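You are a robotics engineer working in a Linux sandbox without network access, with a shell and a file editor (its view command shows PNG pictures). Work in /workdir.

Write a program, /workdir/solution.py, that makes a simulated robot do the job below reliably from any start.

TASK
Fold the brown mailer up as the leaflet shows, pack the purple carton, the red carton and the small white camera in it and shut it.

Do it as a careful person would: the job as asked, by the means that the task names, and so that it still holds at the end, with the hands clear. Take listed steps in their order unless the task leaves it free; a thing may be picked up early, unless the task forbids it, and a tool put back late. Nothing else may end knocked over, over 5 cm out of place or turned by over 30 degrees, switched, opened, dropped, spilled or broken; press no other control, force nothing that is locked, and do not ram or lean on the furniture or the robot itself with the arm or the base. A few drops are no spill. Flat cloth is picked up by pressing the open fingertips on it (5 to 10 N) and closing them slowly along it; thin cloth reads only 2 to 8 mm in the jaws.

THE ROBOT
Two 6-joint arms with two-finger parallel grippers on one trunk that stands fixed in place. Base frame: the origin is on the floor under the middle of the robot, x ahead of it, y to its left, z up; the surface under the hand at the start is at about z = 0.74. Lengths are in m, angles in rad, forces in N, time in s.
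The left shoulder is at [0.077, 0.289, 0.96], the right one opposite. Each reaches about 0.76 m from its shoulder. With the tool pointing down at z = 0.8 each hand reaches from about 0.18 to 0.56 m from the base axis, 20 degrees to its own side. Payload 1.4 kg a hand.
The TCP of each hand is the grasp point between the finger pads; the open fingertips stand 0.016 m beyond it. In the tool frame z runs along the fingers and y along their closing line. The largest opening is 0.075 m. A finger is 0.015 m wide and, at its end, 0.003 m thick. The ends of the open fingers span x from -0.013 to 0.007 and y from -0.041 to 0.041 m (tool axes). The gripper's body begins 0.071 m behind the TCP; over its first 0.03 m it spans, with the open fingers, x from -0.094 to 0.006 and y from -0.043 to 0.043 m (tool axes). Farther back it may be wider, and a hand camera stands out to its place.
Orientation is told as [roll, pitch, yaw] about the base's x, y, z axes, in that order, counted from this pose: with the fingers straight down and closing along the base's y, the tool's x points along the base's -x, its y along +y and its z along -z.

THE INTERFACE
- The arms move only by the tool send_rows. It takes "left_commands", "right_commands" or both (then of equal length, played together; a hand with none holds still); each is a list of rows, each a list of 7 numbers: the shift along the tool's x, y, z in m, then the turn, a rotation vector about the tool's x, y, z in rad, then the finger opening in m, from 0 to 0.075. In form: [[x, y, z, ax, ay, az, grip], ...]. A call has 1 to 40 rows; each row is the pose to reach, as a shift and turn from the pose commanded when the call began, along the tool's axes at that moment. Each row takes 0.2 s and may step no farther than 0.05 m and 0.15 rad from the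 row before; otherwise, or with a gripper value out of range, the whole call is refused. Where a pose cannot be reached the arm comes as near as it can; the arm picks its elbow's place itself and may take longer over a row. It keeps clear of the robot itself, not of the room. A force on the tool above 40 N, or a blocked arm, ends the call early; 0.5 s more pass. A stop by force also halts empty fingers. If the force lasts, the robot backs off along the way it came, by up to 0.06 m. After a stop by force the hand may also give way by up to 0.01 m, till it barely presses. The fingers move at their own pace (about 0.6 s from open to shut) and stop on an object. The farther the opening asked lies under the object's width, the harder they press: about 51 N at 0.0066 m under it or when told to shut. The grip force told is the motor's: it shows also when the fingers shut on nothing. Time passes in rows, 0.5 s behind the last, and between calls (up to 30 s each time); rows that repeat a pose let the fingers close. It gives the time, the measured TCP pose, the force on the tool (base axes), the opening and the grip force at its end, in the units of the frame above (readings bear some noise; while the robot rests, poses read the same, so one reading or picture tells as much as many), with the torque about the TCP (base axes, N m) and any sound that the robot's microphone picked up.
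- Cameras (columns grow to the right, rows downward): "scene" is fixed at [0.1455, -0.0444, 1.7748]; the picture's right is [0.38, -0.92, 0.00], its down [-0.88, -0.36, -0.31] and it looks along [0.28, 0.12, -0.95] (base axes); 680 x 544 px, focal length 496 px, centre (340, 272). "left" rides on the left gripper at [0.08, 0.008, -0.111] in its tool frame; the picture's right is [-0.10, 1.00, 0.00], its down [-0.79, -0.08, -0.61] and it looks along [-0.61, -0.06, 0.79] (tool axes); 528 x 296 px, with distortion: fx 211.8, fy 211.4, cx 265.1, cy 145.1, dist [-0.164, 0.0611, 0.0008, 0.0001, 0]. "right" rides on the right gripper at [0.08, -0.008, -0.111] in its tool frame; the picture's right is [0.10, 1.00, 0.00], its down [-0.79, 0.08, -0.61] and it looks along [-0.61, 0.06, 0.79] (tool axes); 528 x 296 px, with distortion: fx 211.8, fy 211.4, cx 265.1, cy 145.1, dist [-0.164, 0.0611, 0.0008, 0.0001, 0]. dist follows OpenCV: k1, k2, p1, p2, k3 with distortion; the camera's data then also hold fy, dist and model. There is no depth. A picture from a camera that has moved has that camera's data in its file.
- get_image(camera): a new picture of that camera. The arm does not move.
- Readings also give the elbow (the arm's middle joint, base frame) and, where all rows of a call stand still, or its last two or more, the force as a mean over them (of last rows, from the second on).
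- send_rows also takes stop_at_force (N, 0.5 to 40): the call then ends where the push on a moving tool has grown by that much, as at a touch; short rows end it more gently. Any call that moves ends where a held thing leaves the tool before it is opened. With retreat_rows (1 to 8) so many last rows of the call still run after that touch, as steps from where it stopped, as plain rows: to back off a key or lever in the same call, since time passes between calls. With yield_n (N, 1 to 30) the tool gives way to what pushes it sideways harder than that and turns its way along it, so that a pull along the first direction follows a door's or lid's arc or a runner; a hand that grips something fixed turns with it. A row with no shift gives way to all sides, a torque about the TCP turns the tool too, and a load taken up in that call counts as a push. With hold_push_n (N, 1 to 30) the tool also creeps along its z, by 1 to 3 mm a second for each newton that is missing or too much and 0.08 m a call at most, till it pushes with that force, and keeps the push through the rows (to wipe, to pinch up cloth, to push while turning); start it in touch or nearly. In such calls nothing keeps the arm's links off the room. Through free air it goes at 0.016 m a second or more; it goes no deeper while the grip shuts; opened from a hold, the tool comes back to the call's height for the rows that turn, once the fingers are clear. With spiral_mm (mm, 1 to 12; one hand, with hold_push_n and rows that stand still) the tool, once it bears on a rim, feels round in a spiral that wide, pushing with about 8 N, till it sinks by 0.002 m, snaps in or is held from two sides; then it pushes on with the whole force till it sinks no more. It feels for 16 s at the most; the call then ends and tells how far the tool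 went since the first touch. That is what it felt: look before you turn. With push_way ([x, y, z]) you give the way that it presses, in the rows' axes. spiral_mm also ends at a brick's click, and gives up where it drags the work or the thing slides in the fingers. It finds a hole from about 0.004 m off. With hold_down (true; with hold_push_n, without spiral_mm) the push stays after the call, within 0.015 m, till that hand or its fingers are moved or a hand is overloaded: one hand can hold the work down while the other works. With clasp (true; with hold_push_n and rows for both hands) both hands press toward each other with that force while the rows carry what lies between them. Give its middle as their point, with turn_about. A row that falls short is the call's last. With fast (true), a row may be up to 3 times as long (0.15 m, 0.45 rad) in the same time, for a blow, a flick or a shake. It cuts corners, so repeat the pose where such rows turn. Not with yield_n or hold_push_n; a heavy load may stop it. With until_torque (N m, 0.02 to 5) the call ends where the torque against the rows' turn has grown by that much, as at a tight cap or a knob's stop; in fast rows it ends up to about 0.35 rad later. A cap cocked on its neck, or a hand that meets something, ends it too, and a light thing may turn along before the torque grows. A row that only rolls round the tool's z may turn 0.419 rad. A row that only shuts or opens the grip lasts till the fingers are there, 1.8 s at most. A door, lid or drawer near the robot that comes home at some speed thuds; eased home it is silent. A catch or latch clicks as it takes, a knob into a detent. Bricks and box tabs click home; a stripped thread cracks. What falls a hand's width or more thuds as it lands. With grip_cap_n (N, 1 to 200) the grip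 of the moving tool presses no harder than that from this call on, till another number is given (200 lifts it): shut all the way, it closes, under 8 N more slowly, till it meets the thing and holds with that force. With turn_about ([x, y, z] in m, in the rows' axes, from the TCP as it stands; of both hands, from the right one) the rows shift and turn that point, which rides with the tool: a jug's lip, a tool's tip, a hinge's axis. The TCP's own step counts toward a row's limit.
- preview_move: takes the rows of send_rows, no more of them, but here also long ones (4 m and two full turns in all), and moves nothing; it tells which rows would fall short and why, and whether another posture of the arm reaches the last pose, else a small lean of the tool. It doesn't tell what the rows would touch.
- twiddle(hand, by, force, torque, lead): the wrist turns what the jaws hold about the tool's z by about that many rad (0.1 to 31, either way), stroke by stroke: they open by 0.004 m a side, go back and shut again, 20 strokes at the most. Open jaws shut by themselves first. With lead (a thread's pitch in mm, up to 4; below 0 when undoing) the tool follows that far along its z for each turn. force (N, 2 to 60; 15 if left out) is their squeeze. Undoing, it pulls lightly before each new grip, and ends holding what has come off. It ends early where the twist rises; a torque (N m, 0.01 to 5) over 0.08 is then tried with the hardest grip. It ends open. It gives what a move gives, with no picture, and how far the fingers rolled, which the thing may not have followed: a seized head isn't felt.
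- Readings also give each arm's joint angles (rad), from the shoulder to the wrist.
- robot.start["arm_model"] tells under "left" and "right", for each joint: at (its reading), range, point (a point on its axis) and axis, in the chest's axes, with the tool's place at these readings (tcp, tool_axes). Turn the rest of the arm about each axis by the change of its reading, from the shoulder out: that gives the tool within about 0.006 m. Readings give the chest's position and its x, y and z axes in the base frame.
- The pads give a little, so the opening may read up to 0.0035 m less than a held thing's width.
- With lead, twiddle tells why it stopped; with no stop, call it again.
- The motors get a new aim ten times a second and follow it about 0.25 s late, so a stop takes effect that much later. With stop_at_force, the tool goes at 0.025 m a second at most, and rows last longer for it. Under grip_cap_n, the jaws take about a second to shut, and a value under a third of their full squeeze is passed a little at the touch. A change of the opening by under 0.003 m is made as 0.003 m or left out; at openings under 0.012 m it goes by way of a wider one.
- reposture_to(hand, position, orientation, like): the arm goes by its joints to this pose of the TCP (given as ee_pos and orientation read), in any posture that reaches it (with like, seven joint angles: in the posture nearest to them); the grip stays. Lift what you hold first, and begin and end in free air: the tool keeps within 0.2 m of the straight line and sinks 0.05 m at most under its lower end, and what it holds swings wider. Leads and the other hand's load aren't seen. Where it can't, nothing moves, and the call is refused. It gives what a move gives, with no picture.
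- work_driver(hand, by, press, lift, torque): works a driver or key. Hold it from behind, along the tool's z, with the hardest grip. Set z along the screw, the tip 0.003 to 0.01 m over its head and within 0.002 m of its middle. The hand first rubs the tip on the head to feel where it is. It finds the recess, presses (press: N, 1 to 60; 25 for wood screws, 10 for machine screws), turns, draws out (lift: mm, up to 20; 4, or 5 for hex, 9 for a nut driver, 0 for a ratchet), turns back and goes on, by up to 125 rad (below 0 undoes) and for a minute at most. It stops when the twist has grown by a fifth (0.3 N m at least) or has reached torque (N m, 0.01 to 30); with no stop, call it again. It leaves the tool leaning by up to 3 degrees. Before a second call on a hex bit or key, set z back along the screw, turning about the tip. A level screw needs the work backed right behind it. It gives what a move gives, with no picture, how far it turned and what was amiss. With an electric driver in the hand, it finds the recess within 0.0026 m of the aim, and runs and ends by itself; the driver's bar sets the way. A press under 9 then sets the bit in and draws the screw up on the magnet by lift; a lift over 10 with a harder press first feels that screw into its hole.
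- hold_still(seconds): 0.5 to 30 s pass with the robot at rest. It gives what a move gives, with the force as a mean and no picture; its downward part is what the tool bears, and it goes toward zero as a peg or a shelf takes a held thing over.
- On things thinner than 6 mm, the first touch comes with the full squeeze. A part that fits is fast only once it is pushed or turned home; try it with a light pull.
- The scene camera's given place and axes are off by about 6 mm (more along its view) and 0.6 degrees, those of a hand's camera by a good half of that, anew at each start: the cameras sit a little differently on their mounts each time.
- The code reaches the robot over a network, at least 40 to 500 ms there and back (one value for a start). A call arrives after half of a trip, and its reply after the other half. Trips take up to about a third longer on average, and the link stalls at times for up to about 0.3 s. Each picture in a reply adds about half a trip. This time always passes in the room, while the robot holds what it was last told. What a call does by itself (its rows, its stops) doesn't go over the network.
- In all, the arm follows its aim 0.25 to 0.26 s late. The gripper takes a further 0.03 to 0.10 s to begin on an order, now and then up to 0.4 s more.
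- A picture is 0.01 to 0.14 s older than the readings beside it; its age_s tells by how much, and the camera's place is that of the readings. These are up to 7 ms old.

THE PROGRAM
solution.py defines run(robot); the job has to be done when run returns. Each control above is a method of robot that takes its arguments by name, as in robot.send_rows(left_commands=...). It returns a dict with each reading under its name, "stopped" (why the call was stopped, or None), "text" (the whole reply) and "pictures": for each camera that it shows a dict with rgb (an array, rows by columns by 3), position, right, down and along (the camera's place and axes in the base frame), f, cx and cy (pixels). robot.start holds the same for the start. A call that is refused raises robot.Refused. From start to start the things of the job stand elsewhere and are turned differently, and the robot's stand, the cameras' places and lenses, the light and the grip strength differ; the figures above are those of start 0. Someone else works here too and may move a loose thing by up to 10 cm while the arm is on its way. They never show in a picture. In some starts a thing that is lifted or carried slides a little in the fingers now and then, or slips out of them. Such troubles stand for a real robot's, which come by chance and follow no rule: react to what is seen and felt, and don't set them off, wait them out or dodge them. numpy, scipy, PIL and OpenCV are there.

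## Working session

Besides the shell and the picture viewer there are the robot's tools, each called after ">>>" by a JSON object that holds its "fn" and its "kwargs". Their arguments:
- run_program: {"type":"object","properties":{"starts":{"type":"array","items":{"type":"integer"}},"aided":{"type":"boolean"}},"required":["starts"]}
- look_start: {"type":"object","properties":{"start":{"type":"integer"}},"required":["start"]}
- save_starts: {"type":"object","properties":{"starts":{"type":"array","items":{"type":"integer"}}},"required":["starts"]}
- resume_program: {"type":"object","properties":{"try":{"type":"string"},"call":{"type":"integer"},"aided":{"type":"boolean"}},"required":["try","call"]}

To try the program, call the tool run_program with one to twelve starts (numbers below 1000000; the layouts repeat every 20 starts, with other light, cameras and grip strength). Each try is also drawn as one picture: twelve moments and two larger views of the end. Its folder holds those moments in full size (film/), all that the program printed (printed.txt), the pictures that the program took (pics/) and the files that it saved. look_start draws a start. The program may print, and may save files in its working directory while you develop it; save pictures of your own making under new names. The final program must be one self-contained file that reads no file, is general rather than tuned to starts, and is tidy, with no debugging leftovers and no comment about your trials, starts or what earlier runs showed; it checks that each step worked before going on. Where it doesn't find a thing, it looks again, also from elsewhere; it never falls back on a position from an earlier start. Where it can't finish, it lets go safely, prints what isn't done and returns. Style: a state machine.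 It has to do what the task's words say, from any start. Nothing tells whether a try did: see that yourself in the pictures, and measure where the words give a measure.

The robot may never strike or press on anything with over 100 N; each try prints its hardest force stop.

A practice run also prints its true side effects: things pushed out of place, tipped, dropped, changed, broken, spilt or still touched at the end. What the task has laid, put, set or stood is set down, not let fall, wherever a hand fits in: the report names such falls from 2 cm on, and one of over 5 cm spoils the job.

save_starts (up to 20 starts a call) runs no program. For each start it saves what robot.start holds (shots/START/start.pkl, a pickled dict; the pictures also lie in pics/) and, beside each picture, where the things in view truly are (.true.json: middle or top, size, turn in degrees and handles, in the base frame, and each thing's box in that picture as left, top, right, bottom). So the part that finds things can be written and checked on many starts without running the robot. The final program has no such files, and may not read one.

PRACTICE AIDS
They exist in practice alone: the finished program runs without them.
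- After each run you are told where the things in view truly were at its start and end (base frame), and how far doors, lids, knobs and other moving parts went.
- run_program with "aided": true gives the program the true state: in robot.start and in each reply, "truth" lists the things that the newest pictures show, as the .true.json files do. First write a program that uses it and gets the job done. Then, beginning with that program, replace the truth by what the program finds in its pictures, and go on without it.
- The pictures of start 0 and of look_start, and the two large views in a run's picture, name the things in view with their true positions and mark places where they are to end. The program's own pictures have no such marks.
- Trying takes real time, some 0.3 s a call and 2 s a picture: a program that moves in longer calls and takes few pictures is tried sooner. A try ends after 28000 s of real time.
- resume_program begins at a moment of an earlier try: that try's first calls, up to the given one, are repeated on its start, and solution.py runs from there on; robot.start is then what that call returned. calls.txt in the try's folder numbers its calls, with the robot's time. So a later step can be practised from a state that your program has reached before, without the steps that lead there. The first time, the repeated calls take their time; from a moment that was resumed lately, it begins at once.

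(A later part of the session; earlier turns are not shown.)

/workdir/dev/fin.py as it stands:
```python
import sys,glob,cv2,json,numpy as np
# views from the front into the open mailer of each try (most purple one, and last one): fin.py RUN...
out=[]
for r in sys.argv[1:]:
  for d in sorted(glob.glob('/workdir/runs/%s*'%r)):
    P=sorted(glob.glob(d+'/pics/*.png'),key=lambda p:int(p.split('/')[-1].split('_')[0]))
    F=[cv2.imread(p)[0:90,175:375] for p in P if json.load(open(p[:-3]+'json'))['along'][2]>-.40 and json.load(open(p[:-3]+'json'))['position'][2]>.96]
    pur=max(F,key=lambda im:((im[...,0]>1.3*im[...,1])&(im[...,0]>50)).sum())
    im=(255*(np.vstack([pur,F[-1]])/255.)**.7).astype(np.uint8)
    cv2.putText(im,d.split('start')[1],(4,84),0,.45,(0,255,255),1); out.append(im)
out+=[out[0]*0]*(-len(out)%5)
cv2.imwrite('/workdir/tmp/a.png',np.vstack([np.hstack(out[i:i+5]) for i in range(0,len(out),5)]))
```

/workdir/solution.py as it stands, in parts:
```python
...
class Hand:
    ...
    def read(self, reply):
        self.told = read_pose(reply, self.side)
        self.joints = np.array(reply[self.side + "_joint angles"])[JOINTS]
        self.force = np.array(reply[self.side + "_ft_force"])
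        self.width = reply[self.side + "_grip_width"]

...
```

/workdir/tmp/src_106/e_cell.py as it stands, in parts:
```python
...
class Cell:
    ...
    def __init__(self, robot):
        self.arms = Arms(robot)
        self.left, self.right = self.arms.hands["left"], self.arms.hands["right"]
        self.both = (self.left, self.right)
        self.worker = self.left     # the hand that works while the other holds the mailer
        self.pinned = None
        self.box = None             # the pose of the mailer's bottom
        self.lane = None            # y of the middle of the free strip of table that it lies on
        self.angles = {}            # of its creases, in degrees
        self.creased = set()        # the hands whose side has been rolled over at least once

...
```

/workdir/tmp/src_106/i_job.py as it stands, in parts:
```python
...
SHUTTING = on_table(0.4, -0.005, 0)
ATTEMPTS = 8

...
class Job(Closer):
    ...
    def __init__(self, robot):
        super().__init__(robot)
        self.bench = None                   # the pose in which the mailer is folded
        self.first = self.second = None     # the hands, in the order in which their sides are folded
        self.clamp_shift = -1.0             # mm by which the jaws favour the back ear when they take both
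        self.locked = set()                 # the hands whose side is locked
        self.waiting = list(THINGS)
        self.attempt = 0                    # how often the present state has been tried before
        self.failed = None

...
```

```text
truly, at the start (base frame, m): brown mailer middle [0.437, -0.04, 0.741], turned -84.0 degrees; purple carton middle [0.578, -0.237, 0.748], turned -86.0 degrees; brown mailer inside top [0.441, -0.039, 0.743], turned -84.0 degrees; red carton middle [0.672, -0.231, 0.748], turned -88.0 degrees; small white camera middle [0.602, 0.203, 0.754], turned -58.0 degrees; brown mailer left front ear middle [0.329, 0.077, 0.741], turned to -0.0 degrees (shut 90.0, open 0.0); brown mailer left wall top middle [0.418, 0.137, 0.741], turned to 0.0 degrees (shut 90.0, open 0.0); brown mailer left outer wall middle [0.423, 0.099, 0.741], turned to 0.0 degrees (shut 90.0, open 0.0); brown mailer left inner wall middle [0.414, 0.175, 0.741], turned to 0.0 degrees (shut 90.0, open 0.0); brown mailer right front ear middle [0.356, -0.177, 0.741], turned to -0.0 degrees (shut 90.0, open 0.0); brown mailer front wall middle [0.341, -0.05, 0.741], turned to 0.0 degrees (shut 90.0, open 0.0); brown mailer right outer wall middle [0.452, -0.178, 0.741], turned to 0.0 degrees (shut 90.0, open 0.0); brown mailer left back ear middle [0.519, 0.098, 0.741], turned to 0.0 degrees (shut 90.0, open 0.0); brown mailer right wall top middle [0.456, -0.216, 0.741], turned to 0.0 degrees (shut 90.0, open 0.0); brown mailer right inner wall middle [0.46, -0.254, 0.741], turned to 0.0 degrees (shut 90.0, open 0.0); brown mailer back wall middle [0.534, -0.029, 0.741], turned to -0.0 degrees (shut 90.0, open 0.0)
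truly, at the end (base frame, m): brown mailer right wall top middle [0.404, -0.105, 0.813], turned to 89.2 degrees (shut 90.0, open 0.0); brown mailer left wall top middle [0.411, 0.095, 0.813], turned to 89.5 degrees (shut 90.0, open 0.0); brown mailer right front ear middle [0.37, -0.104, 0.776], turned to 89.6 degrees (shut 90.0, open 0.0); brown mailer right outer wall middle [0.404, -0.108, 0.777], turned to 89.6 degrees (shut 90.0, open 0.0); brown mailer right lid wing middle [0.405, -0.096, 0.784], turned to 91.5 degrees (shut 90.0, open 0.0); brown mailer right inner wall middle [0.404, -0.101, 0.778], turned to 90.2 degrees (shut 90.0, open 0.0); brown mailer left outer wall middle [0.411, 0.099, 0.777], turned to 89.6 degrees (shut 90.0, open 0.0); brown mailer left lid wing middle [0.412, 0.087, 0.784], turned to 90.6 degrees (shut 90.0, open 0.0); brown mailer left inner wall middle [0.411, 0.091, 0.778], turned to 90.0 degrees (shut 90.0, open 0.0); brown mailer lid middle [0.408, -0.005, 0.81], turned to 91.2 degrees (shut 90.0, open 0.0); brown mailer front wall middle [0.345, -0.003, 0.777], turned to 89.4 degrees (shut 90.0, open 0.0); brown mailer tuck flap middle [0.348, -0.003, 0.776], turned to 88.4 degrees (shut 90.0, open 0.0); brown mailer back wall middle [0.468, -0.007, 0.777], turned to 91.0 degrees (shut 90.0, open 0.0); travel bottle middle [0.545, -0.32, 0.782], turned -115.0 degrees; teal t-shirt middle [0.424, 0.393, 0.775], its own corners (two of the hem, then the upper outer ends) [[0.417, 0.466, 0.746], [0.401, 0.438, 0.745], [0.44, 0.334, 0.748], [0.384, 0.489, 0.745]], the middle of its top edge [0.44, 0.442, 0.788], 20% lying open; folded red t-shirt middle [0.403, -0.408, 0.771], turned -89.0 degrees
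truly, parts that move: brown mailer left front ear turns from 90 (shut) to 0 (open) degrees: -0 at the start, -4.3 to 164.9 on the way, 89.6 at the end; brown mailer left wall top turns from 90 (shut) to 0 (open) degrees: 0 at the start, -0.9 to 90.2 on the way, 89.5 at the end; brown mailer left outer wall turns from 90 (shut) to 0 (open) degrees: 0 at the start, -2 to 90.4 on the way, 89.6 at the end; brown mailer left inner wall turns from 90 (shut) to 0 (open) degrees: 0 at the start, 0 to 101.9 on the way, 90 at the end; brown mailer right front ear turns from 90 (shut) to 0 (open) degrees: -0 at the start, -4.3 to 164.4 on the way, 89.6 at the end; brown mailer front wall turns from 90 (shut) to 0 (open) degrees: 0 at the start, 0 to 136.9 on the way, 89.4 at the end; brown mailer right outer wall turns from 90 (shut) to 0 (open) degrees: 0 at the start, 0 to 90.6 on the way, 89.6 at the end; brown mailer left back ear turns from 90 (shut) to 0 (open) degrees: 0 at the start, 0 to 172 on the way, 89.6 at the end
END inspect

start 71: the program ran to its end; ended at 868 s after 517 calls; force stops 0; side effects: none; picture: runs/109_start71/film.png
truly, at the start (base frame, m): brown mailer middle [0.369, 0.002, 0.741], turned -92.0 degrees; purple carton middle [0.495, -0.225, 0.748], turned -86.0 degrees; brown mailer inside top [0.373, 0.002, 0.743], turned -92.0 degrees; red carton middle [0.634, -0.232, 0.748], turned -119.0 degrees; small white camera middle [0.483, 0.225, 0.754], turned -85.0 degrees; brown mailer left front ear middle [0.277, 0.133, 0.741], turned to -0.0 degrees (shut 90.0, open 0.0); brown mailer left outer wall middle [0.373, 0.141, 0.741], turned to 0.0 degrees (shut 90.0, open 0.0); folded red t-shirt middle [0.353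, -0.408, 0.771], turned -89.0 degrees; brown mailer left wall top middle [0.375, 0.18, 0.741], turned to 0.0 degrees (shut 90.0, open 0.0); brown mailer left inner wall middle [0.376, 0.218, 0.741], turned to 0.0 degrees (shut 90.0, open 0.0); brown mailer front wall middle [0.272, 0.005, 0.741], turned to 0.0 degrees (shut 90.0, open 0.0); folded yellow t-shirt middle [0.351, -0.405, 0.75], turned -91.0 degrees; brown mailer left back ear middle [0.469, 0.126, 0.741], turned to 0.0 degrees (shut 90.0, open 0.0); travel bottle middle [0.495, -0.436, 0.782], turned -90.0 degrees; brown mailer back wall middle [0.466, -0.001, 0.741], turned to -0.0 degrees (shut 90.0, open 0.0); travel bottle middle [0.495, -0.378, 0.782], turned -65.0 degrees
truly, at the end (base frame, m): brown mailer right wall top middle [0.407, -0.11, 0.813], turned to 88.8 degrees (shut 90.0, open 0.0); brown mailer left wall top middle [0.42, 0.09, 0.813], turned to 89.6 degrees (shut 90.0, open 0.0); brown mailer right front ear middle [0.373, -0.108, 0.776], turned to 89.5 degrees (shut 90.0, open 0.0); brown mailer right outer wall middle [0.407, -0.113, 0.777], turned to 89.6 degrees (shut 90.0, open 0.0); brown mailer right lid wing middle [0.409, -0.1, 0.784], turned to 93.5 degrees (shut 90.0, open 0.0); brown mailer right inner wall middle [0.407, -0.106, 0.778], turned to 90.7 degrees (shut 90.0, open 0.0); brown mailer left outer wall middle [0.421, 0.093, 0.777], turned to 89.6 degrees (shut 90.0, open 0.0); brown mailer left lid wing middle [0.421, 0.081, 0.784], turned to 92.1 degrees (shut 90.0, open 0.0); brown mailer left inner wall middle [0.42, 0.086, 0.778], turned to 89.8 degrees (shut 90.0, open 0.0); brown mailer lid middle [0.414, -0.01, 0.81], turned to 91.2 degrees (shut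 90.0, open 0.0); brown mailer front wall middle [0.352, -0.006, 0.777], turned to 89.3 degrees (shut 90.0, open 0.0); brown mailer tuck flap middle [0.355, -0.006, 0.776], turned to 88.5 degrees (shut 90.0, open 0.0); brown mailer back wall middle [0.474, -0.014, 0.777], turned to 91.0 degrees (shut 90.0, open 0.0); travel bottle middle [0.495, -0.32, 0.782], turned -115.0 degrees; teal t-shirt middle [0.374, 0.393, 0.775], its own corners (two of the hem, then the upper outer ends) [[0.367, 0.466, 0.746], [0.351, 0.438, 0.745], [0.39, 0.334, 0.748], [0.334, 0.489, 0.745]], the middle of its top edge [0.39, 0.442, 0.788], 20% lying open; travel bottle middle [0.553, -0.32, 0.782], turned -90.0 degrees
truly, parts that move: brown mailer left front ear turns from 90 (shut) to 0 (open) degrees: -0 at the start, -7.4 to 164.2 on the way, 89.6 at the end; brown mailer left outer wall turns from 90 (shut) to 0 (open) degrees: 0 at the start, 0 to 90.4 on the way, 89.6 at the end; brown mailer left wall top turns from 90 (shut) to 0 (open) degrees: 0 at the start, -0.4 to 97.9 on the way, 89.6 at the end; brown mailer left inner wall turns from 90 (shut) to 0 (open) degrees: 0 at the start, 0 to 100.9 on the way, 89.8 at the end; brown mailer front wall turns from 90 (shut) to 0 (open) degrees: 0 at the start, 0 to 138.6 on the way, 89.3 at the end; brown mailer left back ear turns from 90 (shut) to 0 (open) degrees: 0 at the start, 0 to 172 on the way, 89.6 at the end; brown mailer back wall turns from 90 (shut) to 0 (open) degrees: -0 at the start, -0 to 92.2 on the way, 91 at the end; brown mailer right outer wall turns from 90 (shut) to 0 (open) degrees: 0 at the start, -1.3 to 90.6 on the way, 89.6 at the end
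END inspect

start 72: the program ran to its end; ended at 909 s after 598 calls; force stops 0; side effects: none; picture: runs/109_start72/film.png
truly, at the start (base frame, m): brown mailer middle [0.276, 0.034, 0.741], turned -101.0 degrees; purple carton middle [0.47, -0.195, 0.748], turned -90.0 degrees; brown mailer inside top [0.28, 0.034, 0.743], turned -101.0 degrees; red carton middle [0.577, -0.168, 0.748], turned -112.0 degrees; small white camera middle [0.454, 0.241, 0.754], turned -90.0 degrees; brown mailer left outer wall middle [0.303, 0.171, 0.741], turned to 0.0 degrees (shut 90.0, open 0.0); travel bottle middle [0.445, -0.27, 0.782], turned -115.0 degrees; brown mailer right back ear middle [0.345, -0.109, 0.741], turned to 0.0 degrees (shut 90.0, open 0.0); brown mailer left wall top middle [0.31, 0.209, 0.741], turned to 0.0 degrees (shut 90.0, open 0.0); brown mailer left back ear middle [0.394, 0.141, 0.741], turned to 0.0 degrees (shut 90.0, open 0.0); brown mailer right lid wing middle [0.442, -0.119, 0.741], turned to 0.0 degrees (shut 90.0, open 0.0); brown mailer left front ear middle [0.206, 0.178, 0.741], turned to -0.0 degrees (shut 90.0, open 0.0); brown mailer right wall top middle [0.241, -0.14, 0.741], turned to 0.0 degrees (shut 90.0, open 0.0); brown mailer right inner wall middle [0.234, -0.178, 0.741], turned to 0.0 degrees (shut 90.0, open 0.0); brown mailer back wall middle [0.371, 0.016, 0.741], turned to -0.0 degrees (shut 90.0, open 0.0); brown mailer left inner wall middle [0.317, 0.246, 0.741], turned to 0.0 degrees (shut 90.0, open 0.0)
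truly, at the end (base frame, m): brown mailer middle [0.404, 0.006, 0.741], turned -89.0 degrees; brown mailer right wall top middle [0.405, -0.094, 0.813], turned to 88.9 degrees (shut 90.0, open 0.0); brown mailer left wall top middle [0.402, 0.106, 0.813], turned to 89.7 degrees (shut 90.0, open 0.0); brown mailer right front ear middle [0.371, -0.094, 0.776], turned to 89.5 degrees (shut 90.0, open 0.0); brown mailer right outer wall middle [0.405, -0.097, 0.777], turned to 89.6 degrees (shut 90.0, open 0.0); brown mailer right lid wing middle [0.406, -0.085, 0.784], turned to 92.5 degrees (shut 90.0, open 0.0); brown mailer right inner wall middle [0.405, -0.09, 0.778], turned to 90.5 degrees (shut 90.0, open 0.0); brown mailer left outer wall middle [0.402, 0.11, 0.777], turned to 89.6 degrees (shut 90.0, open 0.0); brown mailer left lid wing middle [0.404, 0.097, 0.784], turned to 91.4 degrees (shut 90.0, open 0.0); brown mailer left inner wall middle [0.402, 0.102, 0.778], turned to 89.8 degrees (shut 90.0, open 0.0); brown mailer lid middle [0.404, 0.006, 0.81], turned to 91.2 degrees (shut 90.0, open 0.0); travel bottle middle [0.445, -0.27, 0.782], turned -115.0 degrees; brown mailer front wall middle [0.342, 0.005, 0.777], turned to 89.3 degrees (shut 90.0, open 0.0); brown mailer tuck flap middle [0.345, 0.005, 0.776], turned to 88.5 degrees (shut 90.0, open 0.0); brown mailer back wall middle [0.465, 0.007, 0.777], turned to 91.0 degrees (shut 90.0, open 0.0); travel bottle middle [0.503, -0.27, 0.782], turned -90.0 degrees
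truly, parts that move: brown mailer left outer wall turns from 90 (shut) to 0 (open) degrees: 0 at the start, -1.6 to 90.4 on the way, 89.6 at the end; brown mailer right back ear turns from 90 (shut) to 0 (open) degrees: 0 at the start, 0 to 172 on the way, 89.6 at the end; brown mailer left wall top turns from 90 (shut) to 0 (open) degrees: 0 at the start, -0.5 to 97.8 on the way, 89.7 at the end; brown mailer left back ear turns from 90 (shut) to 0 (open) degrees: 0 at the start, 0 to 172 on the way, 89.6 at the end; brown mailer right lid wing turns from 90 (shut) to 0 (open) degrees: 0 at the start, -3.6 to 172 on the way, 92.5 at the end; brown mailer left front ear turns from 90 (shut) to 0 (open) degrees: -0 at the start, -4.2 to 164.2 on the way, 89.5 at the end; brown mailer right wall top turns from 90 (shut) to 0 (open) degrees: 0 at the start, -0.9 to 92.1 on the way, 88.9 at the end; brown mailer right inner wall turns from 90 (shut) to 0 (open) degrees: 0 at the start, 0 to 122 on the way, 90.5 at the end
END inspect

start 75: the program ran to its end; ended at 854 s after 511 calls; force stops 0; side effects: none; picture: runs/109_start75/film.png
truly, at the start (base frame, m): brown mailer middle [0.322, 0.05, 0.741], turned -83.0 degrees; purple carton middle [0.524, -0.128, 0.748], turned -77.0 degrees; brown mailer inside top [0.326, 0.051, 0.743], turned -83.0 degrees; red carton middle [0.654, -0.136, 0.748], turned -81.0 degrees; small white camera middle [0.489, 0.3, 0.754], turned -80.0 degrees; folded red t-shirt middle [0.353, -0.308, 0.771], turned -89.0 degrees; brown mailer left outer wall middle [0.306, 0.189, 0.741], turned to 0.0 degrees (shut 90.0, open 0.0); brown mailer left wall top middle [0.301, 0.227, 0.741], turned to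 0.0 degrees (shut 90.0, open 0.0); brown mailer left front ear middle [0.212, 0.166, 0.741], turned to -0.0 degrees (shut 90.0, open 0.0); folded yellow t-shirt middle [0.351, -0.305, 0.75], turned -91.0 degrees; brown mailer left inner wall middle [0.297, 0.265, 0.741], turned to 0.0 degrees (shut 90.0, open 0.0); brown mailer left back ear middle [0.402, 0.189, 0.741], turned to 0.0 degrees (shut 90.0, open 0.0); brown mailer front wall middle [0.226, 0.039, 0.741], turned to 0.0 degrees (shut 90.0, open 0.0); travel bottle middle [0.495, -0.336, 0.782], turned -90.0 degrees; brown mailer back wall middle [0.419, 0.062, 0.741], turned to -0.0 degrees (shut 90.0, open 0.0); travel bottle middle [0.495, -0.278, 0.782], turned -65.0 degrees
truly, at the end (base frame, m): brown mailer right wall top middle [0.384, -0.095, 0.813], turned to 89.7 degrees (shut 90.0, open 0.0); brown mailer left wall top middle [0.388, 0.105, 0.813], turned to 89.0 degrees (shut 90.0, open 0.0); brown mailer right outer wall middle [0.384, -0.098, 0.777], turned to 89.6 degrees (shut 90.0, open 0.0); brown mailer right lid wing middle [0.385, -0.086, 0.784], turned to 92.0 degrees (shut 90.0, open 0.0); brown mailer left outer wall middle [0.388, 0.109, 0.777], turned to 89.6 degrees (shut 90.0, open 0.0); brown mailer left lid wing middle [0.389, 0.096, 0.784], turned to 91.9 degrees (shut 90.0, open 0.0); brown mailer right inner wall middle [0.384, -0.091, 0.778], turned to 89.8 degrees (shut 90.0, open 0.0); brown mailer left inner wall middle [0.388, 0.101, 0.778], turned to 90.5 degrees (shut 90.0, open 0.0); brown mailer lid middle [0.386, 0.005, 0.81], turned to 91.2 degrees (shut 90.0, open 0.0); brown mailer front wall middle [0.324, 0.006, 0.777], turned to 89.3 degrees (shut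 90.0, open 0.0); brown mailer tuck flap middle [0.327, 0.006, 0.776], turned to 88.5 degrees (shut 90.0, open 0.0); folded red t-shirt middle [0.353, -0.308, 0.771], turned -89.0 degrees; travel bottle middle [0.495, -0.22, 0.782], turned -115.0 degrees; folded yellow t-shirt middle [0.351, -0.305, 0.75], turned -91.0 degrees; brown mailer back wall middle [0.447, 0.004, 0.777], turned to 91.0 degrees (shut 90.0, open 0.0); travel bottle middle [0.495, -0.278, 0.782], turned -65.0 degrees
truly, parts that move: brown mailer left outer wall turns from 90 (shut) to 0 (open) degrees: 0 at the start, -3.1 to 90.6 on the way, 89.6 at the end; brown mailer left wall top turns from 90 (shut) to 0 (open) degrees: 0 at the start, -0.7 to 92.3 on the way, 89 at the end; brown mailer left front ear turns from 90 (shut) to 0 (open) degrees: -0 at the start, -11.7 to 164.5 on the way, 89.6 at the end; brown mailer left inner wall turns from 90 (shut) to 0 (open) degrees: 0 at the start, 0 to 114.7 on the way, 90.5 at the end; brown mailer left back ear turns from 90 (shut) to 0 (open) degrees: 0 at the start, 0 to 172 on the way, 89.6 at the end; brown mailer front wall turns from 90 (shut) to 0 (open) degrees: 0 at the start, 0 to 140.6 on the way, 89.3 at the end; brown mailer back wall turns from 90 (shut) to 0 (open) degrees: -0 at the start, -0 to 92.2 on the way, 91 at the end; brown mailer right wall top turns from 90 (shut) to 0 (open) degrees: 0 at the start, -0.6 to 98.2 on the way, 89.7 at the end
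END inspect
```

```bash
cd /workdir; cat src/*.py > solution.py; cp solution.py tmp/solution_110.py; cp -r src tmp/src_109; for d in runs/109*; do echo -n "$(basename $d | cut -c10-): "; grep -o "CK [a-z_0-9]*-[0-9]\|CK recover[a-z_0-9]*" $d/out.txt | grep -v "square_l-1\|centre_.-1" | cut -c4- | tr '\n' ' '; grep "^While" $d/out.txt; echo; done; grep "glance sma\|CK pick_.1" runs/109_start1023/out.txt | tr '\n' ';'; python3 dev/fin.py 108 109
```

```text
1023: ears_in_r-1 ears_in_l-1 pick_r2-1 pick_l1-1 pick_l1-2 
1029: square_l-2 ears_in_r-1 pick_r3-1 pick_r3-2 pick_r2-1 pick_l1-1 
57: square_l-2 make_room_r-1 walls_held_l-1 ears_in_l-1 ears_in_l-2 pick_l1-1 
58: square_l-2 ears_in_l-1 pick_r2-1 pick_r2-2 
59: square_l-2 make_room_r-1 ears_in_r-1 ears_in_l-1 pick_r2-1 recover_l1 pick_l1-1 count_in_l1-1 While trying to pick up a thing that is to be packed: a thing has slipped out of the fingers.

63: ears_in_l-1 pick_r2-1 
64: square_l-2 square_l-3 square_l-4 square_l-5 make_room_r-1 ears_in_r-1 ears_in_l-1 pick_l1-1 
66: square_l-2 make_room_r-1 ears_in_r-1 pick_r3-1 pick_r2-1 pick_r2-2 pick_r2-3 pick_l1-1 
69: square_l-2 walls_held_r-1 ears_in_r-1 ears_in_r-2 pick_r3-1 pick_r2-1 pick_l1-1 
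71: make_room_r-1 ears_in_l-1 ears_in_r-1 pick_r3-1 pick_r2-1 pick_r2-2 pick_r2-3 
72: square_l-2 square_l-3 square_l-4 make_room_r-1 ears_in_r-1 pick_r3-1 recover_r pick_r3-2 pick_r3-3 recover_r-1 count_in_r3-1 pick_r3-4 place_r3-1 count_in_r3-2 pick_r2-1 pick_r2-2 While trying to lay a thing in the mailer: a thing has slipped out of the fingers.
While trying to pick up a thing that is to be packed: a thing has slipped out of the fingers.

75: square_l-2 ears_in_l-1 pick_r2-1 recover_l1 pick_l1-1 count_in_l1-1 While trying to pick up a thing that is to be packed: a thing has slipped out of the fingers.

  glance sma q98 [131 219] e[-3 -2 -0];CK pick_r1 423 t=796;  glance sma q90 [123 237] e[-1 -2 -1];  glance sma q87 [115 303] e[1 0 1];CK pick_l1 429 t=804;  glance sma q99 [114 303] e[0 -0 1];  glance sma q42 [116 312] e[2 9 -42];CK pick_l1-1 435 t=813;  glance sma q99 [114 302] e[0 -1 1];  glance sma q96 [116 303] e[2 0 1];CK pick_l1-2 448 t=835;  glance sma q77 [54 193] e[3 -0 -0];  glance sma q94 [49 194] e[-2 0 1];  glance sma q95 [48 194] e[-2 1 -0];
```

View /workdir/tmp/a.png

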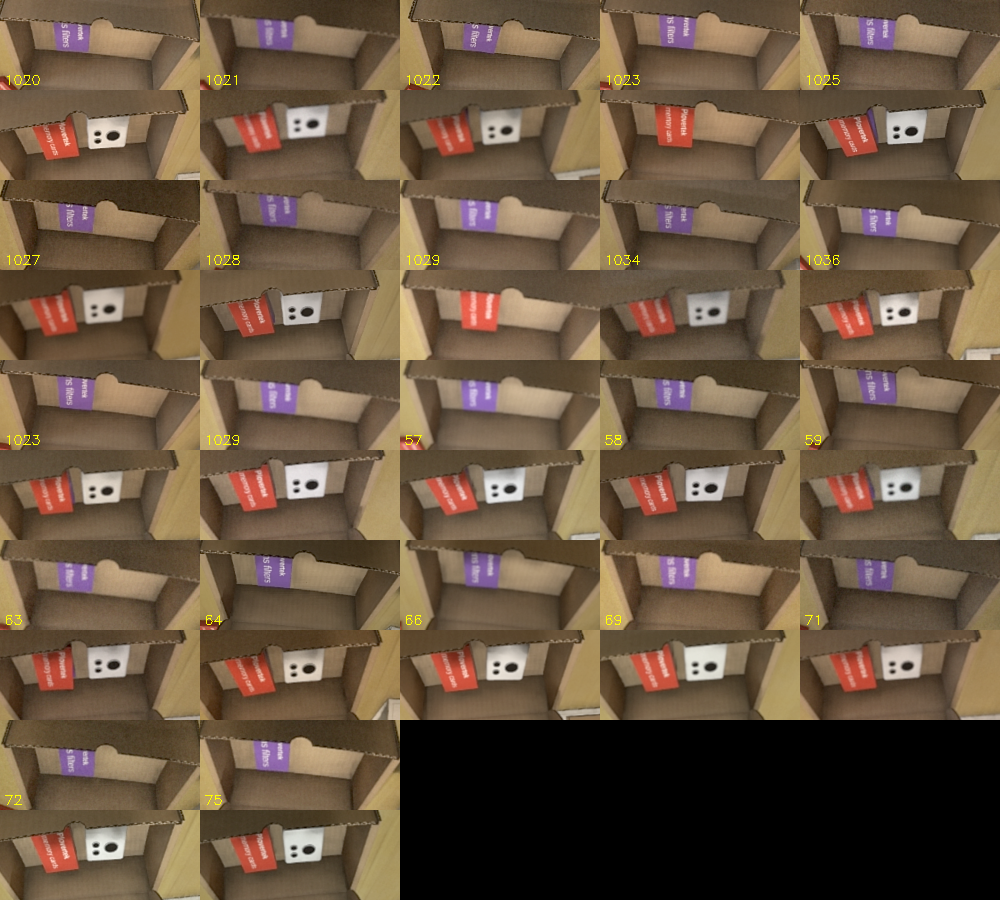

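```bash
cd /workdir; for s in 59 75; do echo == $s; grep -B7 -A6 "^While" runs/109_start$s/out.txt | cut -c1-130; done; echo == 72; grep -B6 -A3 "^While" runs/109_start72/out.txt | cut -c1-130; echo == 64; sed -n '/CK square_l /,/CK survey/p' runs/109_start64/out.txt | grep "CK\|box" | cut -c1-90
```

```text
== 59
  glance sma q83 [64 191] e[3 -2 0]
    take 468 l[0 0 9] e[1 1 -0] w72.4 F0  
    pinch 469 l[0 0 9] e[3 1 -1] w59.2 F-0  
    pinch 470 l[0 0 9] e[3 1 -1] w52.0 F1  
    pinch 471 l[0 0 9] e[3 1 -1] w52.0 F1  
   ** STOP 472 stopped in row 6 (left hand): the held thing left the tool; the commanded pose is now the measured one
    carry_along 474 l[-48 0 115] e[-1 -1 -2] w29.6 F0  whicam+[-22 5 0 5 0]
While trying to pick up a thing that is to be packed: a thing has slipped out of the fingers.
CK recover_l1 474 t=773
  see  m3 [2 -1 -0] # 
CK count_in_l1 480 t=780
    lies_inside 481 l[-70 10 190] e[-2 -2 -2] w43.5 F-0  
    lies_inside 483 l[-55 150 135] e[-3 2 -1] w74.8 F-2  
CK pick_l1-1 483 t=785
== 75
  glance sma q99 [63 197] e[-2 2 1]
    take 429 l[0 0 9] e[-0 0 -1] w72.3 F1  
    pinch 430 l[0 0 9] e[2 -1 -0] w60.3 F0  
    pinch 431 l[0 0 9] e[2 -0 -1] w51.8 F-0  
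    pinch 432 l[0 0 9] e[2 -0 -0] w51.8 F-0  
   ** STOP 433 stopped in row 6 (left hand): the held thing left the tool; the commanded pose is now the measured one
    carry_along 435 l[-48 0 115] e[-2 -1 -1] w29.0 F-1  whicam+[-24 -9 0 -8 0]
While trying to pick up a thing that is to be packed: a thing has slipped out of the fingers.
CK recover_l1 435 t=726
  see  m5 [1 1 1] # 
CK count_in_l1 441 t=732
    lies_inside 442 l[-70 10 190] e[-0 0 -2] w47.0 F-1  
    lies_inside 444 l[-55 150 135] e[0 1 1] w74.9 F-0  
CK pick_l1-1 444 t=739
== 72
CK place_r3 398 t=621
  see  m2 [2 -0 0] # 
    place 401 l[-30 185 118] e[1 1 2] w74.5 F0  
   ** STOP 402 stopped in row 8 (right hand): the held thing left the tool; the commanded pose is now the measured one
   heard thud
    carry_along 404 r[7 32 52] e[-59 32 59] w31.1 F1  purcar+[-65 26 -106 -10 0]
While trying to lay a thing in the mailer: a thing has slipped out of the fingers.
CK recover_r 404 t=629
  see  m7 [1 -4 -1] # 
CK count_in_r3 410 t=636
--
  glance pur q92 [-5 174] e[-2 -3 -1]
    take 437 r[0 0 6] e[-1 -0 -1] w72.4 F1  
    pinch 438 r[0 0 6] e[1 -0 -1] w47.3 F0  
    pinch 439 r[0 0 6] e[1 -0 -1] w47.3 F0  
   ** STOP 440 stopped in row 6 (right hand): the held thing left the tool; the commanded pose is now the measured one
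    carry_along 442 r[-48 0 112] e[5 -1 -10] w29.0 F-0  purcar+[-32 -2 0 -3 0]
While trying to pick up a thing that is to be packed: a thing has slipped out of the fingers.
CK recover_r-1 442 t=676
  see  m1 [1 -4 -1] # 
CK count_in_r3-1 448 t=683
== 64
CK square_l 8 t=7
    slide 15 l[45 138 4] e[0 3 -2] w0.0 F8  box+[13 -5 0 1 0]
CK square_l-1 20 t=22
    slide 27 l[45 138 4] e[5 4 -4] w0.0 F10  box+[119 -11 1 6 0] purcar+[36 -7 0 -16 0]
CK square_l-2 32 t=38
CK square_l-3 35 t=38
    slide 42 l[45 138 4] e[-7 6 -3] w0.0 F8  box+[-24 6 0 -2 0]
CK square_l-4 43 t=49
    slide 50 l[45 138 4] e[-0 2 -3] w0.0 F10  box+[26 2 -1 -1 0] whicam+[9 1 0 1 0]
CK square_l-5 53 t=61
CK survey_l 56 t=62
```

```bash
cd /workdir; sed -i 's/^ATTEMPTS = 8/ATTEMPTS = 12/' src/i_job.py; python3 - <<'E'
def sub(f,a,b):
    s=open(f).read(); assert s.count(a)==1,(f,a); open(f,'w').write(s.replace(a,b))
sub('src/i_job.py','''        self.bench = None                   # the pose in which the mailer is folded
''','')
sub('src/e_cell.py','''        self.lane = None  ''','''        self.bench = None           # the pose in which it is folded
        self.lane = None  ''')
E
cat src/*.py > solution.py; python3 -m py_compile solution.py; cp solution.py tmp/solution_110.py; grep -n -i "print(\|open(\|truth\|pickle\|debug\|trial" solution.py; head -30 solution.py; python3 -m pyflakes solution.py 2>&1 | head -5
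```

```text
749:                while (trial := score(values + way, blur)) > best:
750:                    values, best = values + way, trial
1451:    def footprint(self, hand, thing, place):
1873:                rim = self.footprint(hand, thing, place)
2069:        print(f"It has not been possible to {state.__doc__}. Not done: {', '.join(undone)}.")
2073:            print(f"The hands are not clear: {trouble}.")
2080:            print(f"While trying to {state.__doc__}: {trouble}.")
2094:        print("The mailer is folded up, packed and shut.")
"""Fold a mailer up from its flat blank, pack two cartons and a camera in it, and shut it.

The states of the job are the methods of Job, at the end. Points on the mailer are (u, v, z): from the middle of its bottom
towards the lid, to the left and up. Folded card springs back, so each flap is turned well past the angle at which it is to stay.
"""

import re
from collections import Counter
from itertools import product
from typing import NamedTuple, Sequence

import cv2
import numpy as np
from scipy.ndimage import map_coordinates
from scipy.optimize import least_squares
from scipy.spatial.transform import Rotation

DEG = np.pi / 180
MM = 0.001
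TABLE = 0.74
SIDES = {"left": 1, "right": -1}
AHEAD, OUT, UP = np.eye(3)
DOWN = np.diag([-1.0, 1.0, -1.0])       # tool axes with the fingers straight down
JOINTS = [0, 1, 3, 4, 5, 6]             # the readings list a dummy joint at index 2


class Trouble(Exception):
    """A step did not work out."""
python3.13: No module named pyflakes
```

>>> {"fn": "run_program", "kwargs": {"starts": [2003,2004,2006,2009,2010,2012,2013,2015,2016,2017,2018,2019]}}

```text
start 2003: the program ran to its end; ended at 902 s after 536 calls; force stops 0; side effects: none; picture: runs/110_start2003/film.png
truly, at the start (base frame, m): brown mailer middle [0.386, 0.123, 0.741], turned -92.0 degrees; purple carton middle [0.508, -0.096, 0.748], turned -94.0 degrees; brown mailer inside top [0.39, 0.123, 0.743], turned -92.0 degrees; red carton middle [0.643, -0.092, 0.748], turned -97.0 degrees; small white camera middle [0.534, 0.343, 0.754], turned -89.0 degrees; brown mailer right inner wall middle [0.378, -0.093, 0.741], turned to 0.0 degrees (shut 90.0, open 0.0); brown mailer right wall top middle [0.38, -0.055, 0.741], turned to 0.0 degrees (shut 90.0, open 0.0); brown mailer right outer wall middle [0.381, -0.016, 0.741], turned to 0.0 degrees (shut 90.0, open 0.0); brown mailer right front ear middle [0.286, -0.001, 0.741], turned to -0.0 degrees (shut 90.0, open 0.0); folded red t-shirt middle [0.353, -0.258, 0.771], turned -89.0 degrees; travel bottle middle [0.495, -0.17, 0.782], turned -115.0 degrees; brown mailer left outer wall middle [0.391, 0.262, 0.741], turned to 0.0 degrees (shut 90.0, open 0.0); brown mailer left wall top middle [0.392, 0.301, 0.741], turned to 0.0 degrees (shut 90.0, open 0.0); folded yellow t-shirt middle [0.351, -0.255, 0.75], turned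 -91.0 degrees; brown mailer left front ear middle [0.295, 0.254, 0.741], turned to -0.0 degrees (shut 90.0, open 0.0); brown mailer left inner wall middle [0.394, 0.339, 0.741], turned to 0.0 degrees (shut 90.0, open 0.0)
truly, at the end (base frame, m): brown mailer right wall top middle [0.407, -0.098, 0.813], turned to 89.7 degrees (shut 90.0, open 0.0); brown mailer left wall top middle [0.408, 0.102, 0.813], turned to 88.7 degrees (shut 90.0, open 0.0); brown mailer right front ear middle [0.373, -0.098, 0.776], turned to 89.5 degrees (shut 90.0, open 0.0); brown mailer right outer wall middle [0.407, -0.101, 0.777], turned to 89.6 degrees (shut 90.0, open 0.0); brown mailer right lid wing middle [0.408, -0.089, 0.784], turned to 92.2 degrees (shut 90.0, open 0.0); brown mailer left outer wall middle [0.408, 0.106, 0.777], turned to 89.6 degrees (shut 90.0, open 0.0); brown mailer left lid wing middle [0.409, 0.093, 0.784], turned to 93.2 degrees (shut 90.0, open 0.0); brown mailer right inner wall middle [0.407, -0.094, 0.778], turned to 89.7 degrees (shut 90.0, open 0.0); brown mailer left inner wall middle [0.408, 0.098, 0.778], turned to 90.7 degrees (shut 90.0, open 0.0); folded red t-shirt middle [0.353, -0.258, 0.771], turned -89.0 degrees; folded yellow t-shirt middle [0.351, -0.255, 0.75], turned -91.0 degrees; travel bottle middle [0.495, -0.17, 0.782], turned -115.0 degrees; brown mailer lid middle [0.408, 0.002, 0.81], turned to 91.2 degrees (shut 90.0, open 0.0); brown mailer front wall middle [0.345, 0.002, 0.777], turned to 89.3 degrees (shut 90.0, open 0.0); brown mailer tuck flap middle [0.348, 0.002, 0.776], turned to 88.5 degrees (shut 90.0, open 0.0); travel bottle middle [0.495, -0.228, 0.782], turned -65.0 degrees
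truly, parts that move: brown mailer right inner wall turns from 90 (shut) to 0 (open) degrees: 0 at the start, 0 to 101.3 on the way, 89.7 at the end; brown mailer right wall top turns from 90 (shut) to 0 (open) degrees: 0 at the start, -0.5 to 97.7 on the way, 89.7 at the end; brown mailer right outer wall turns from 90 (shut) to 0 (open) degrees: 0 at the start, -0.6 to 90.4 on the way, 89.6 at the end; brown mailer right front ear turns from 90 (shut) to 0 (open) degrees: -0 at the start, -13.6 to 164.7 on the way, 89.5 at the end; brown mailer left outer wall turns from 90 (shut) to 0 (open) degrees: 0 at the start, 0 to 90.5 on the way, 89.6 at the end; brown mailer left wall top turns from 90 (shut) to 0 (open) degrees: 0 at the start, -0.5 to 92.5 on the way, 88.7 at the end; brown mailer left front ear turns from 90 (shut) to 0 (open) degrees: -0 at the start, -13.6 to 164 on the way, 89.6 at the end; brown mailer left inner wall turns from 90 (shut) to 0 (open) degrees: 0 at the start, 0 to 116.3 on the way, 90.7 at the end
While trying to pick up a thing that is to be packed: a thing has slipped out of the fingers.
The mailer is folded up, packed and shut.

start 2004: the program ran to its end; ended at 758 s after 500 calls; force stops 0; side effects: none; picture: runs/110_start2004/film.png
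truly, at the start (base frame, m): brown mailer middle [0.253, 0.078, 0.741], turned -94.0 degrees; purple carton middle [0.454, -0.128, 0.748], turned -73.0 degrees; brown mailer inside top [0.257, 0.078, 0.743], turned -94.0 degrees; red carton middle [0.616, -0.132, 0.748], turned -89.0 degrees; small white camera middle [0.466, 0.305, 0.754], turned -89.0 degrees; brown mailer left back ear middle [0.357, 0.199, 0.741], turned to 0.0 degrees (shut 90.0, open 0.0); brown mailer left lid wing middle [0.453, 0.183, 0.741], turned to 0.0 degrees (shut 90.0, open 0.0); brown mailer left outer wall middle [0.262, 0.217, 0.741], turned to 0.0 degrees (shut 90.0, open 0.0); brown mailer back wall middle [0.35, 0.072, 0.741], turned to -0.0 degrees (shut 90.0, open 0.0); brown mailer left wall top middle [0.265, 0.256, 0.741], turned to 0.0 degrees (shut 90.0, open 0.0); travel bottle middle [0.445, -0.336, 0.782], turned -90.0 degrees; brown mailer left inner wall middle [0.268, 0.294, 0.741], turned to 0.0 degrees (shut 90.0, open 0.0); brown mailer lid middle [0.445, 0.065, 0.741], turned to -0.0 degrees (shut 90.0, open 0.0); folded red t-shirt middle [0.303, -0.308, 0.771], turned -89.0 degrees; travel bottle middle [0.503, -0.336, 0.782], turned -65.0 degrees; folded yellow t-shirt middle [0.301, -0.305, 0.75], turned -91.0 degrees
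truly, at the end (base frame, m): brown mailer right wall top middle [0.394, -0.109, 0.813], turned to 89.6 degrees (shut 90.0, open 0.0); brown mailer left wall top middle [0.401, 0.091, 0.813], turned to 90.2 degrees (shut 90.0, open 0.0); brown mailer right front ear middle [0.36, -0.108, 0.776], turned to 89.5 degrees (shut 90.0, open 0.0); brown mailer right outer wall middle [0.394, -0.112, 0.777], turned to 89.6 degrees (shut 90.0, open 0.0); brown mailer right lid wing middle [0.395, -0.1, 0.784], turned to 91.4 degrees (shut 90.0, open 0.0); brown mailer left outer wall middle [0.401, 0.095, 0.777], turned to 89.6 degrees (shut 90.0, open 0.0); brown mailer left lid wing middle [0.402, 0.083, 0.784], turned to 90.9 degrees (shut 90.0, open 0.0); brown mailer right inner wall middle [0.394, -0.105, 0.778], turned to 89.8 degrees (shut 90.0, open 0.0); brown mailer left inner wall middle [0.401, 0.088, 0.778], turned to 89.2 degrees (shut 90.0, open 0.0); travel bottle middle [0.445, -0.22, 0.782], turned -115.0 degrees; brown mailer lid middle [0.398, -0.009, 0.81], turned to 91.2 degrees (shut 90.0, open 0.0); brown mailer front wall middle [0.336, -0.007, 0.777], turned to 89.3 degrees (shut 90.0, open 0.0); brown mailer tuck flap middle [0.339, -0.007, 0.776], turned to 88.5 degrees (shut 90.0, open 0.0); travel bottle middle [0.445, -0.278, 0.782], turned -65.0 degrees; folded red t-shirt middle [0.303, -0.308, 0.771], turned -89.0 degrees; folded yellow t-shirt middle [0.301, -0.305, 0.75], turned -91.0 degrees
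truly, parts that move: brown mailer left back ear turns from 90 (shut) to 0 (open) degrees: 0 at the start, 0 to 172 on the way, 89.6 at the end; brown mailer left lid wing turns from 90 (shut) to 0 (open) degrees: 0 at the start, -1.9 to 172 on the way, 90.9 at the end; brown mailer left outer wall turns from 90 (shut) to 0 (open) degrees: 0 at the start, -0.5 to 90.5 on the way, 89.6 at the end; brown mailer back wall turns from 90 (shut) to 0 (open) degrees: -0 at the start, -0 to 92.2 on the way, 91 at the end; brown mailer left wall top turns from 90 (shut) to 0 (open) degrees: 0 at the start, -2.8 to 93 on the way, 90.2 at the end; brown mailer left inner wall turns from 90 (shut) to 0 (open) degrees: 0 at the start, 0 to 114.2 on the way, 89.2 at the end; brown mailer lid turns from 90 (shut) to 0 (open) degrees: -0 at the start, -10.8 to 91.2 on the way, 91.2 at the end; brown mailer right back ear turns from 90 (shut) to 0 (open) degrees: 0 at the start, 0 to 172 on the way, 89.6 at the end
The mailer is folded up, packed and shut.

start 2006: the program ran to its end; ended at 939 s after 527 calls; force stops 0; side effects: none; picture: runs/110_start2006/film.png
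truly, at the start (base frame, m): brown mailer middle [0.33, -0.051, 0.741], turned -88.0 degrees; purple carton middle [0.459, -0.269, 0.748], turned -81.0 degrees; brown mailer inside top [0.334, -0.051, 0.743], turned -88.0 degrees; red carton middle [0.619, -0.279, 0.748], turned -95.0 degrees; small white camera middle [0.496, 0.179, 0.754], turned -86.0 degrees; brown mailer left front ear middle [0.231, 0.073, 0.741], turned to -0.0 degrees (shut 90.0, open 0.0); brown mailer left outer wall middle [0.326, 0.087, 0.741], turned to 0.0 degrees (shut 90.0, open 0.0); brown mailer left wall top middle [0.325, 0.126, 0.741], turned to 0.0 degrees (shut 90.0, open 0.0); brown mailer left inner wall middle [0.324, 0.165, 0.741], turned to 0.0 degrees (shut 90.0, open 0.0); brown mailer front wall middle [0.234, -0.054, 0.741], turned to 0.0 degrees (shut 90.0, open 0.0); brown mailer right front ear middle [0.238, -0.182, 0.741], turned to -0.0 degrees (shut 90.0, open 0.0); brown mailer right outer wall middle [0.334, -0.19, 0.741], turned to 0.0 degrees (shut 90.0, open 0.0); brown mailer right wall top middle [0.336, -0.229, 0.741], turned to 0.0 degrees (shut 90.0, open 0.0); brown mailer right inner wall middle [0.337, -0.267, 0.741], turned to 0.0 degrees (shut 90.0, open 0.0); brown mailer left back ear middle [0.422, 0.079, 0.741], turned to 0.0 degrees (shut 90.0, open 0.0); brown mailer right back ear middle [0.43, -0.176, 0.741], turned to 0.0 degrees (shut 90.0, open 0.0)
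truly, at the end (base frame, m): brown mailer right wall top middle [0.396, -0.103, 0.812], turned to 90.5 degrees (shut 90.0, open 0.0); brown mailer left wall top middle [0.412, 0.096, 0.812], turned to 92.7 degrees (shut 90.0, open 0.0); brown mailer right front ear middle [0.362, -0.101, 0.776], turned to 89.6 degrees (shut 90.0, open 0.0); brown mailer right outer wall middle [0.396, -0.107, 0.777], turned to 89.6 degrees (shut 90.0, open 0.0); brown mailer right lid wing middle [0.398, -0.095, 0.784], turned to 91.7 degrees (shut 90.0, open 0.0); brown mailer right inner wall middle [0.397, -0.1, 0.777], turned to 88.9 degrees (shut 90.0, open 0.0); brown mailer left outer wall middle [0.412, 0.1, 0.777], turned to 89.6 degrees (shut 90.0, open 0.0); brown mailer left lid wing middle [0.412, 0.088, 0.784], turned to 91.0 degrees (shut 90.0, open 0.0); brown mailer left inner wall middle [0.412, 0.093, 0.777], turned to 86.7 degrees (shut 90.0, open 0.0); brown mailer lid middle [0.404, -0.004, 0.81], turned to 91.2 degrees (shut 90.0, open 0.0); brown mailer front wall middle [0.342, 0.001, 0.777], turned to 89.3 degrees (shut 90.0, open 0.0); brown mailer tuck flap middle [0.345, 0.001, 0.776], turned to 88.5 degrees (shut 90.0, open 0.0); brown mailer back wall middle [0.465, -0.008, 0.777], turned to 91.0 degrees (shut 90.0, open 0.0); teal t-shirt middle [0.324, 0.343, 0.775], its own corners (two of the hem, then the upper outer ends) [[0.317, 0.416, 0.746], [0.301, 0.388, 0.745], [0.34, 0.284, 0.748], [0.284, 0.439, 0.745]], the middle of its top edge [0.34, 0.392, 0.788], 20% lying open; laundry tray middle [0.305, 0.35, 0.751], turned -90.0 degrees; travel bottle middle [0.445, -0.37, 0.782], turned -115.0 degrees
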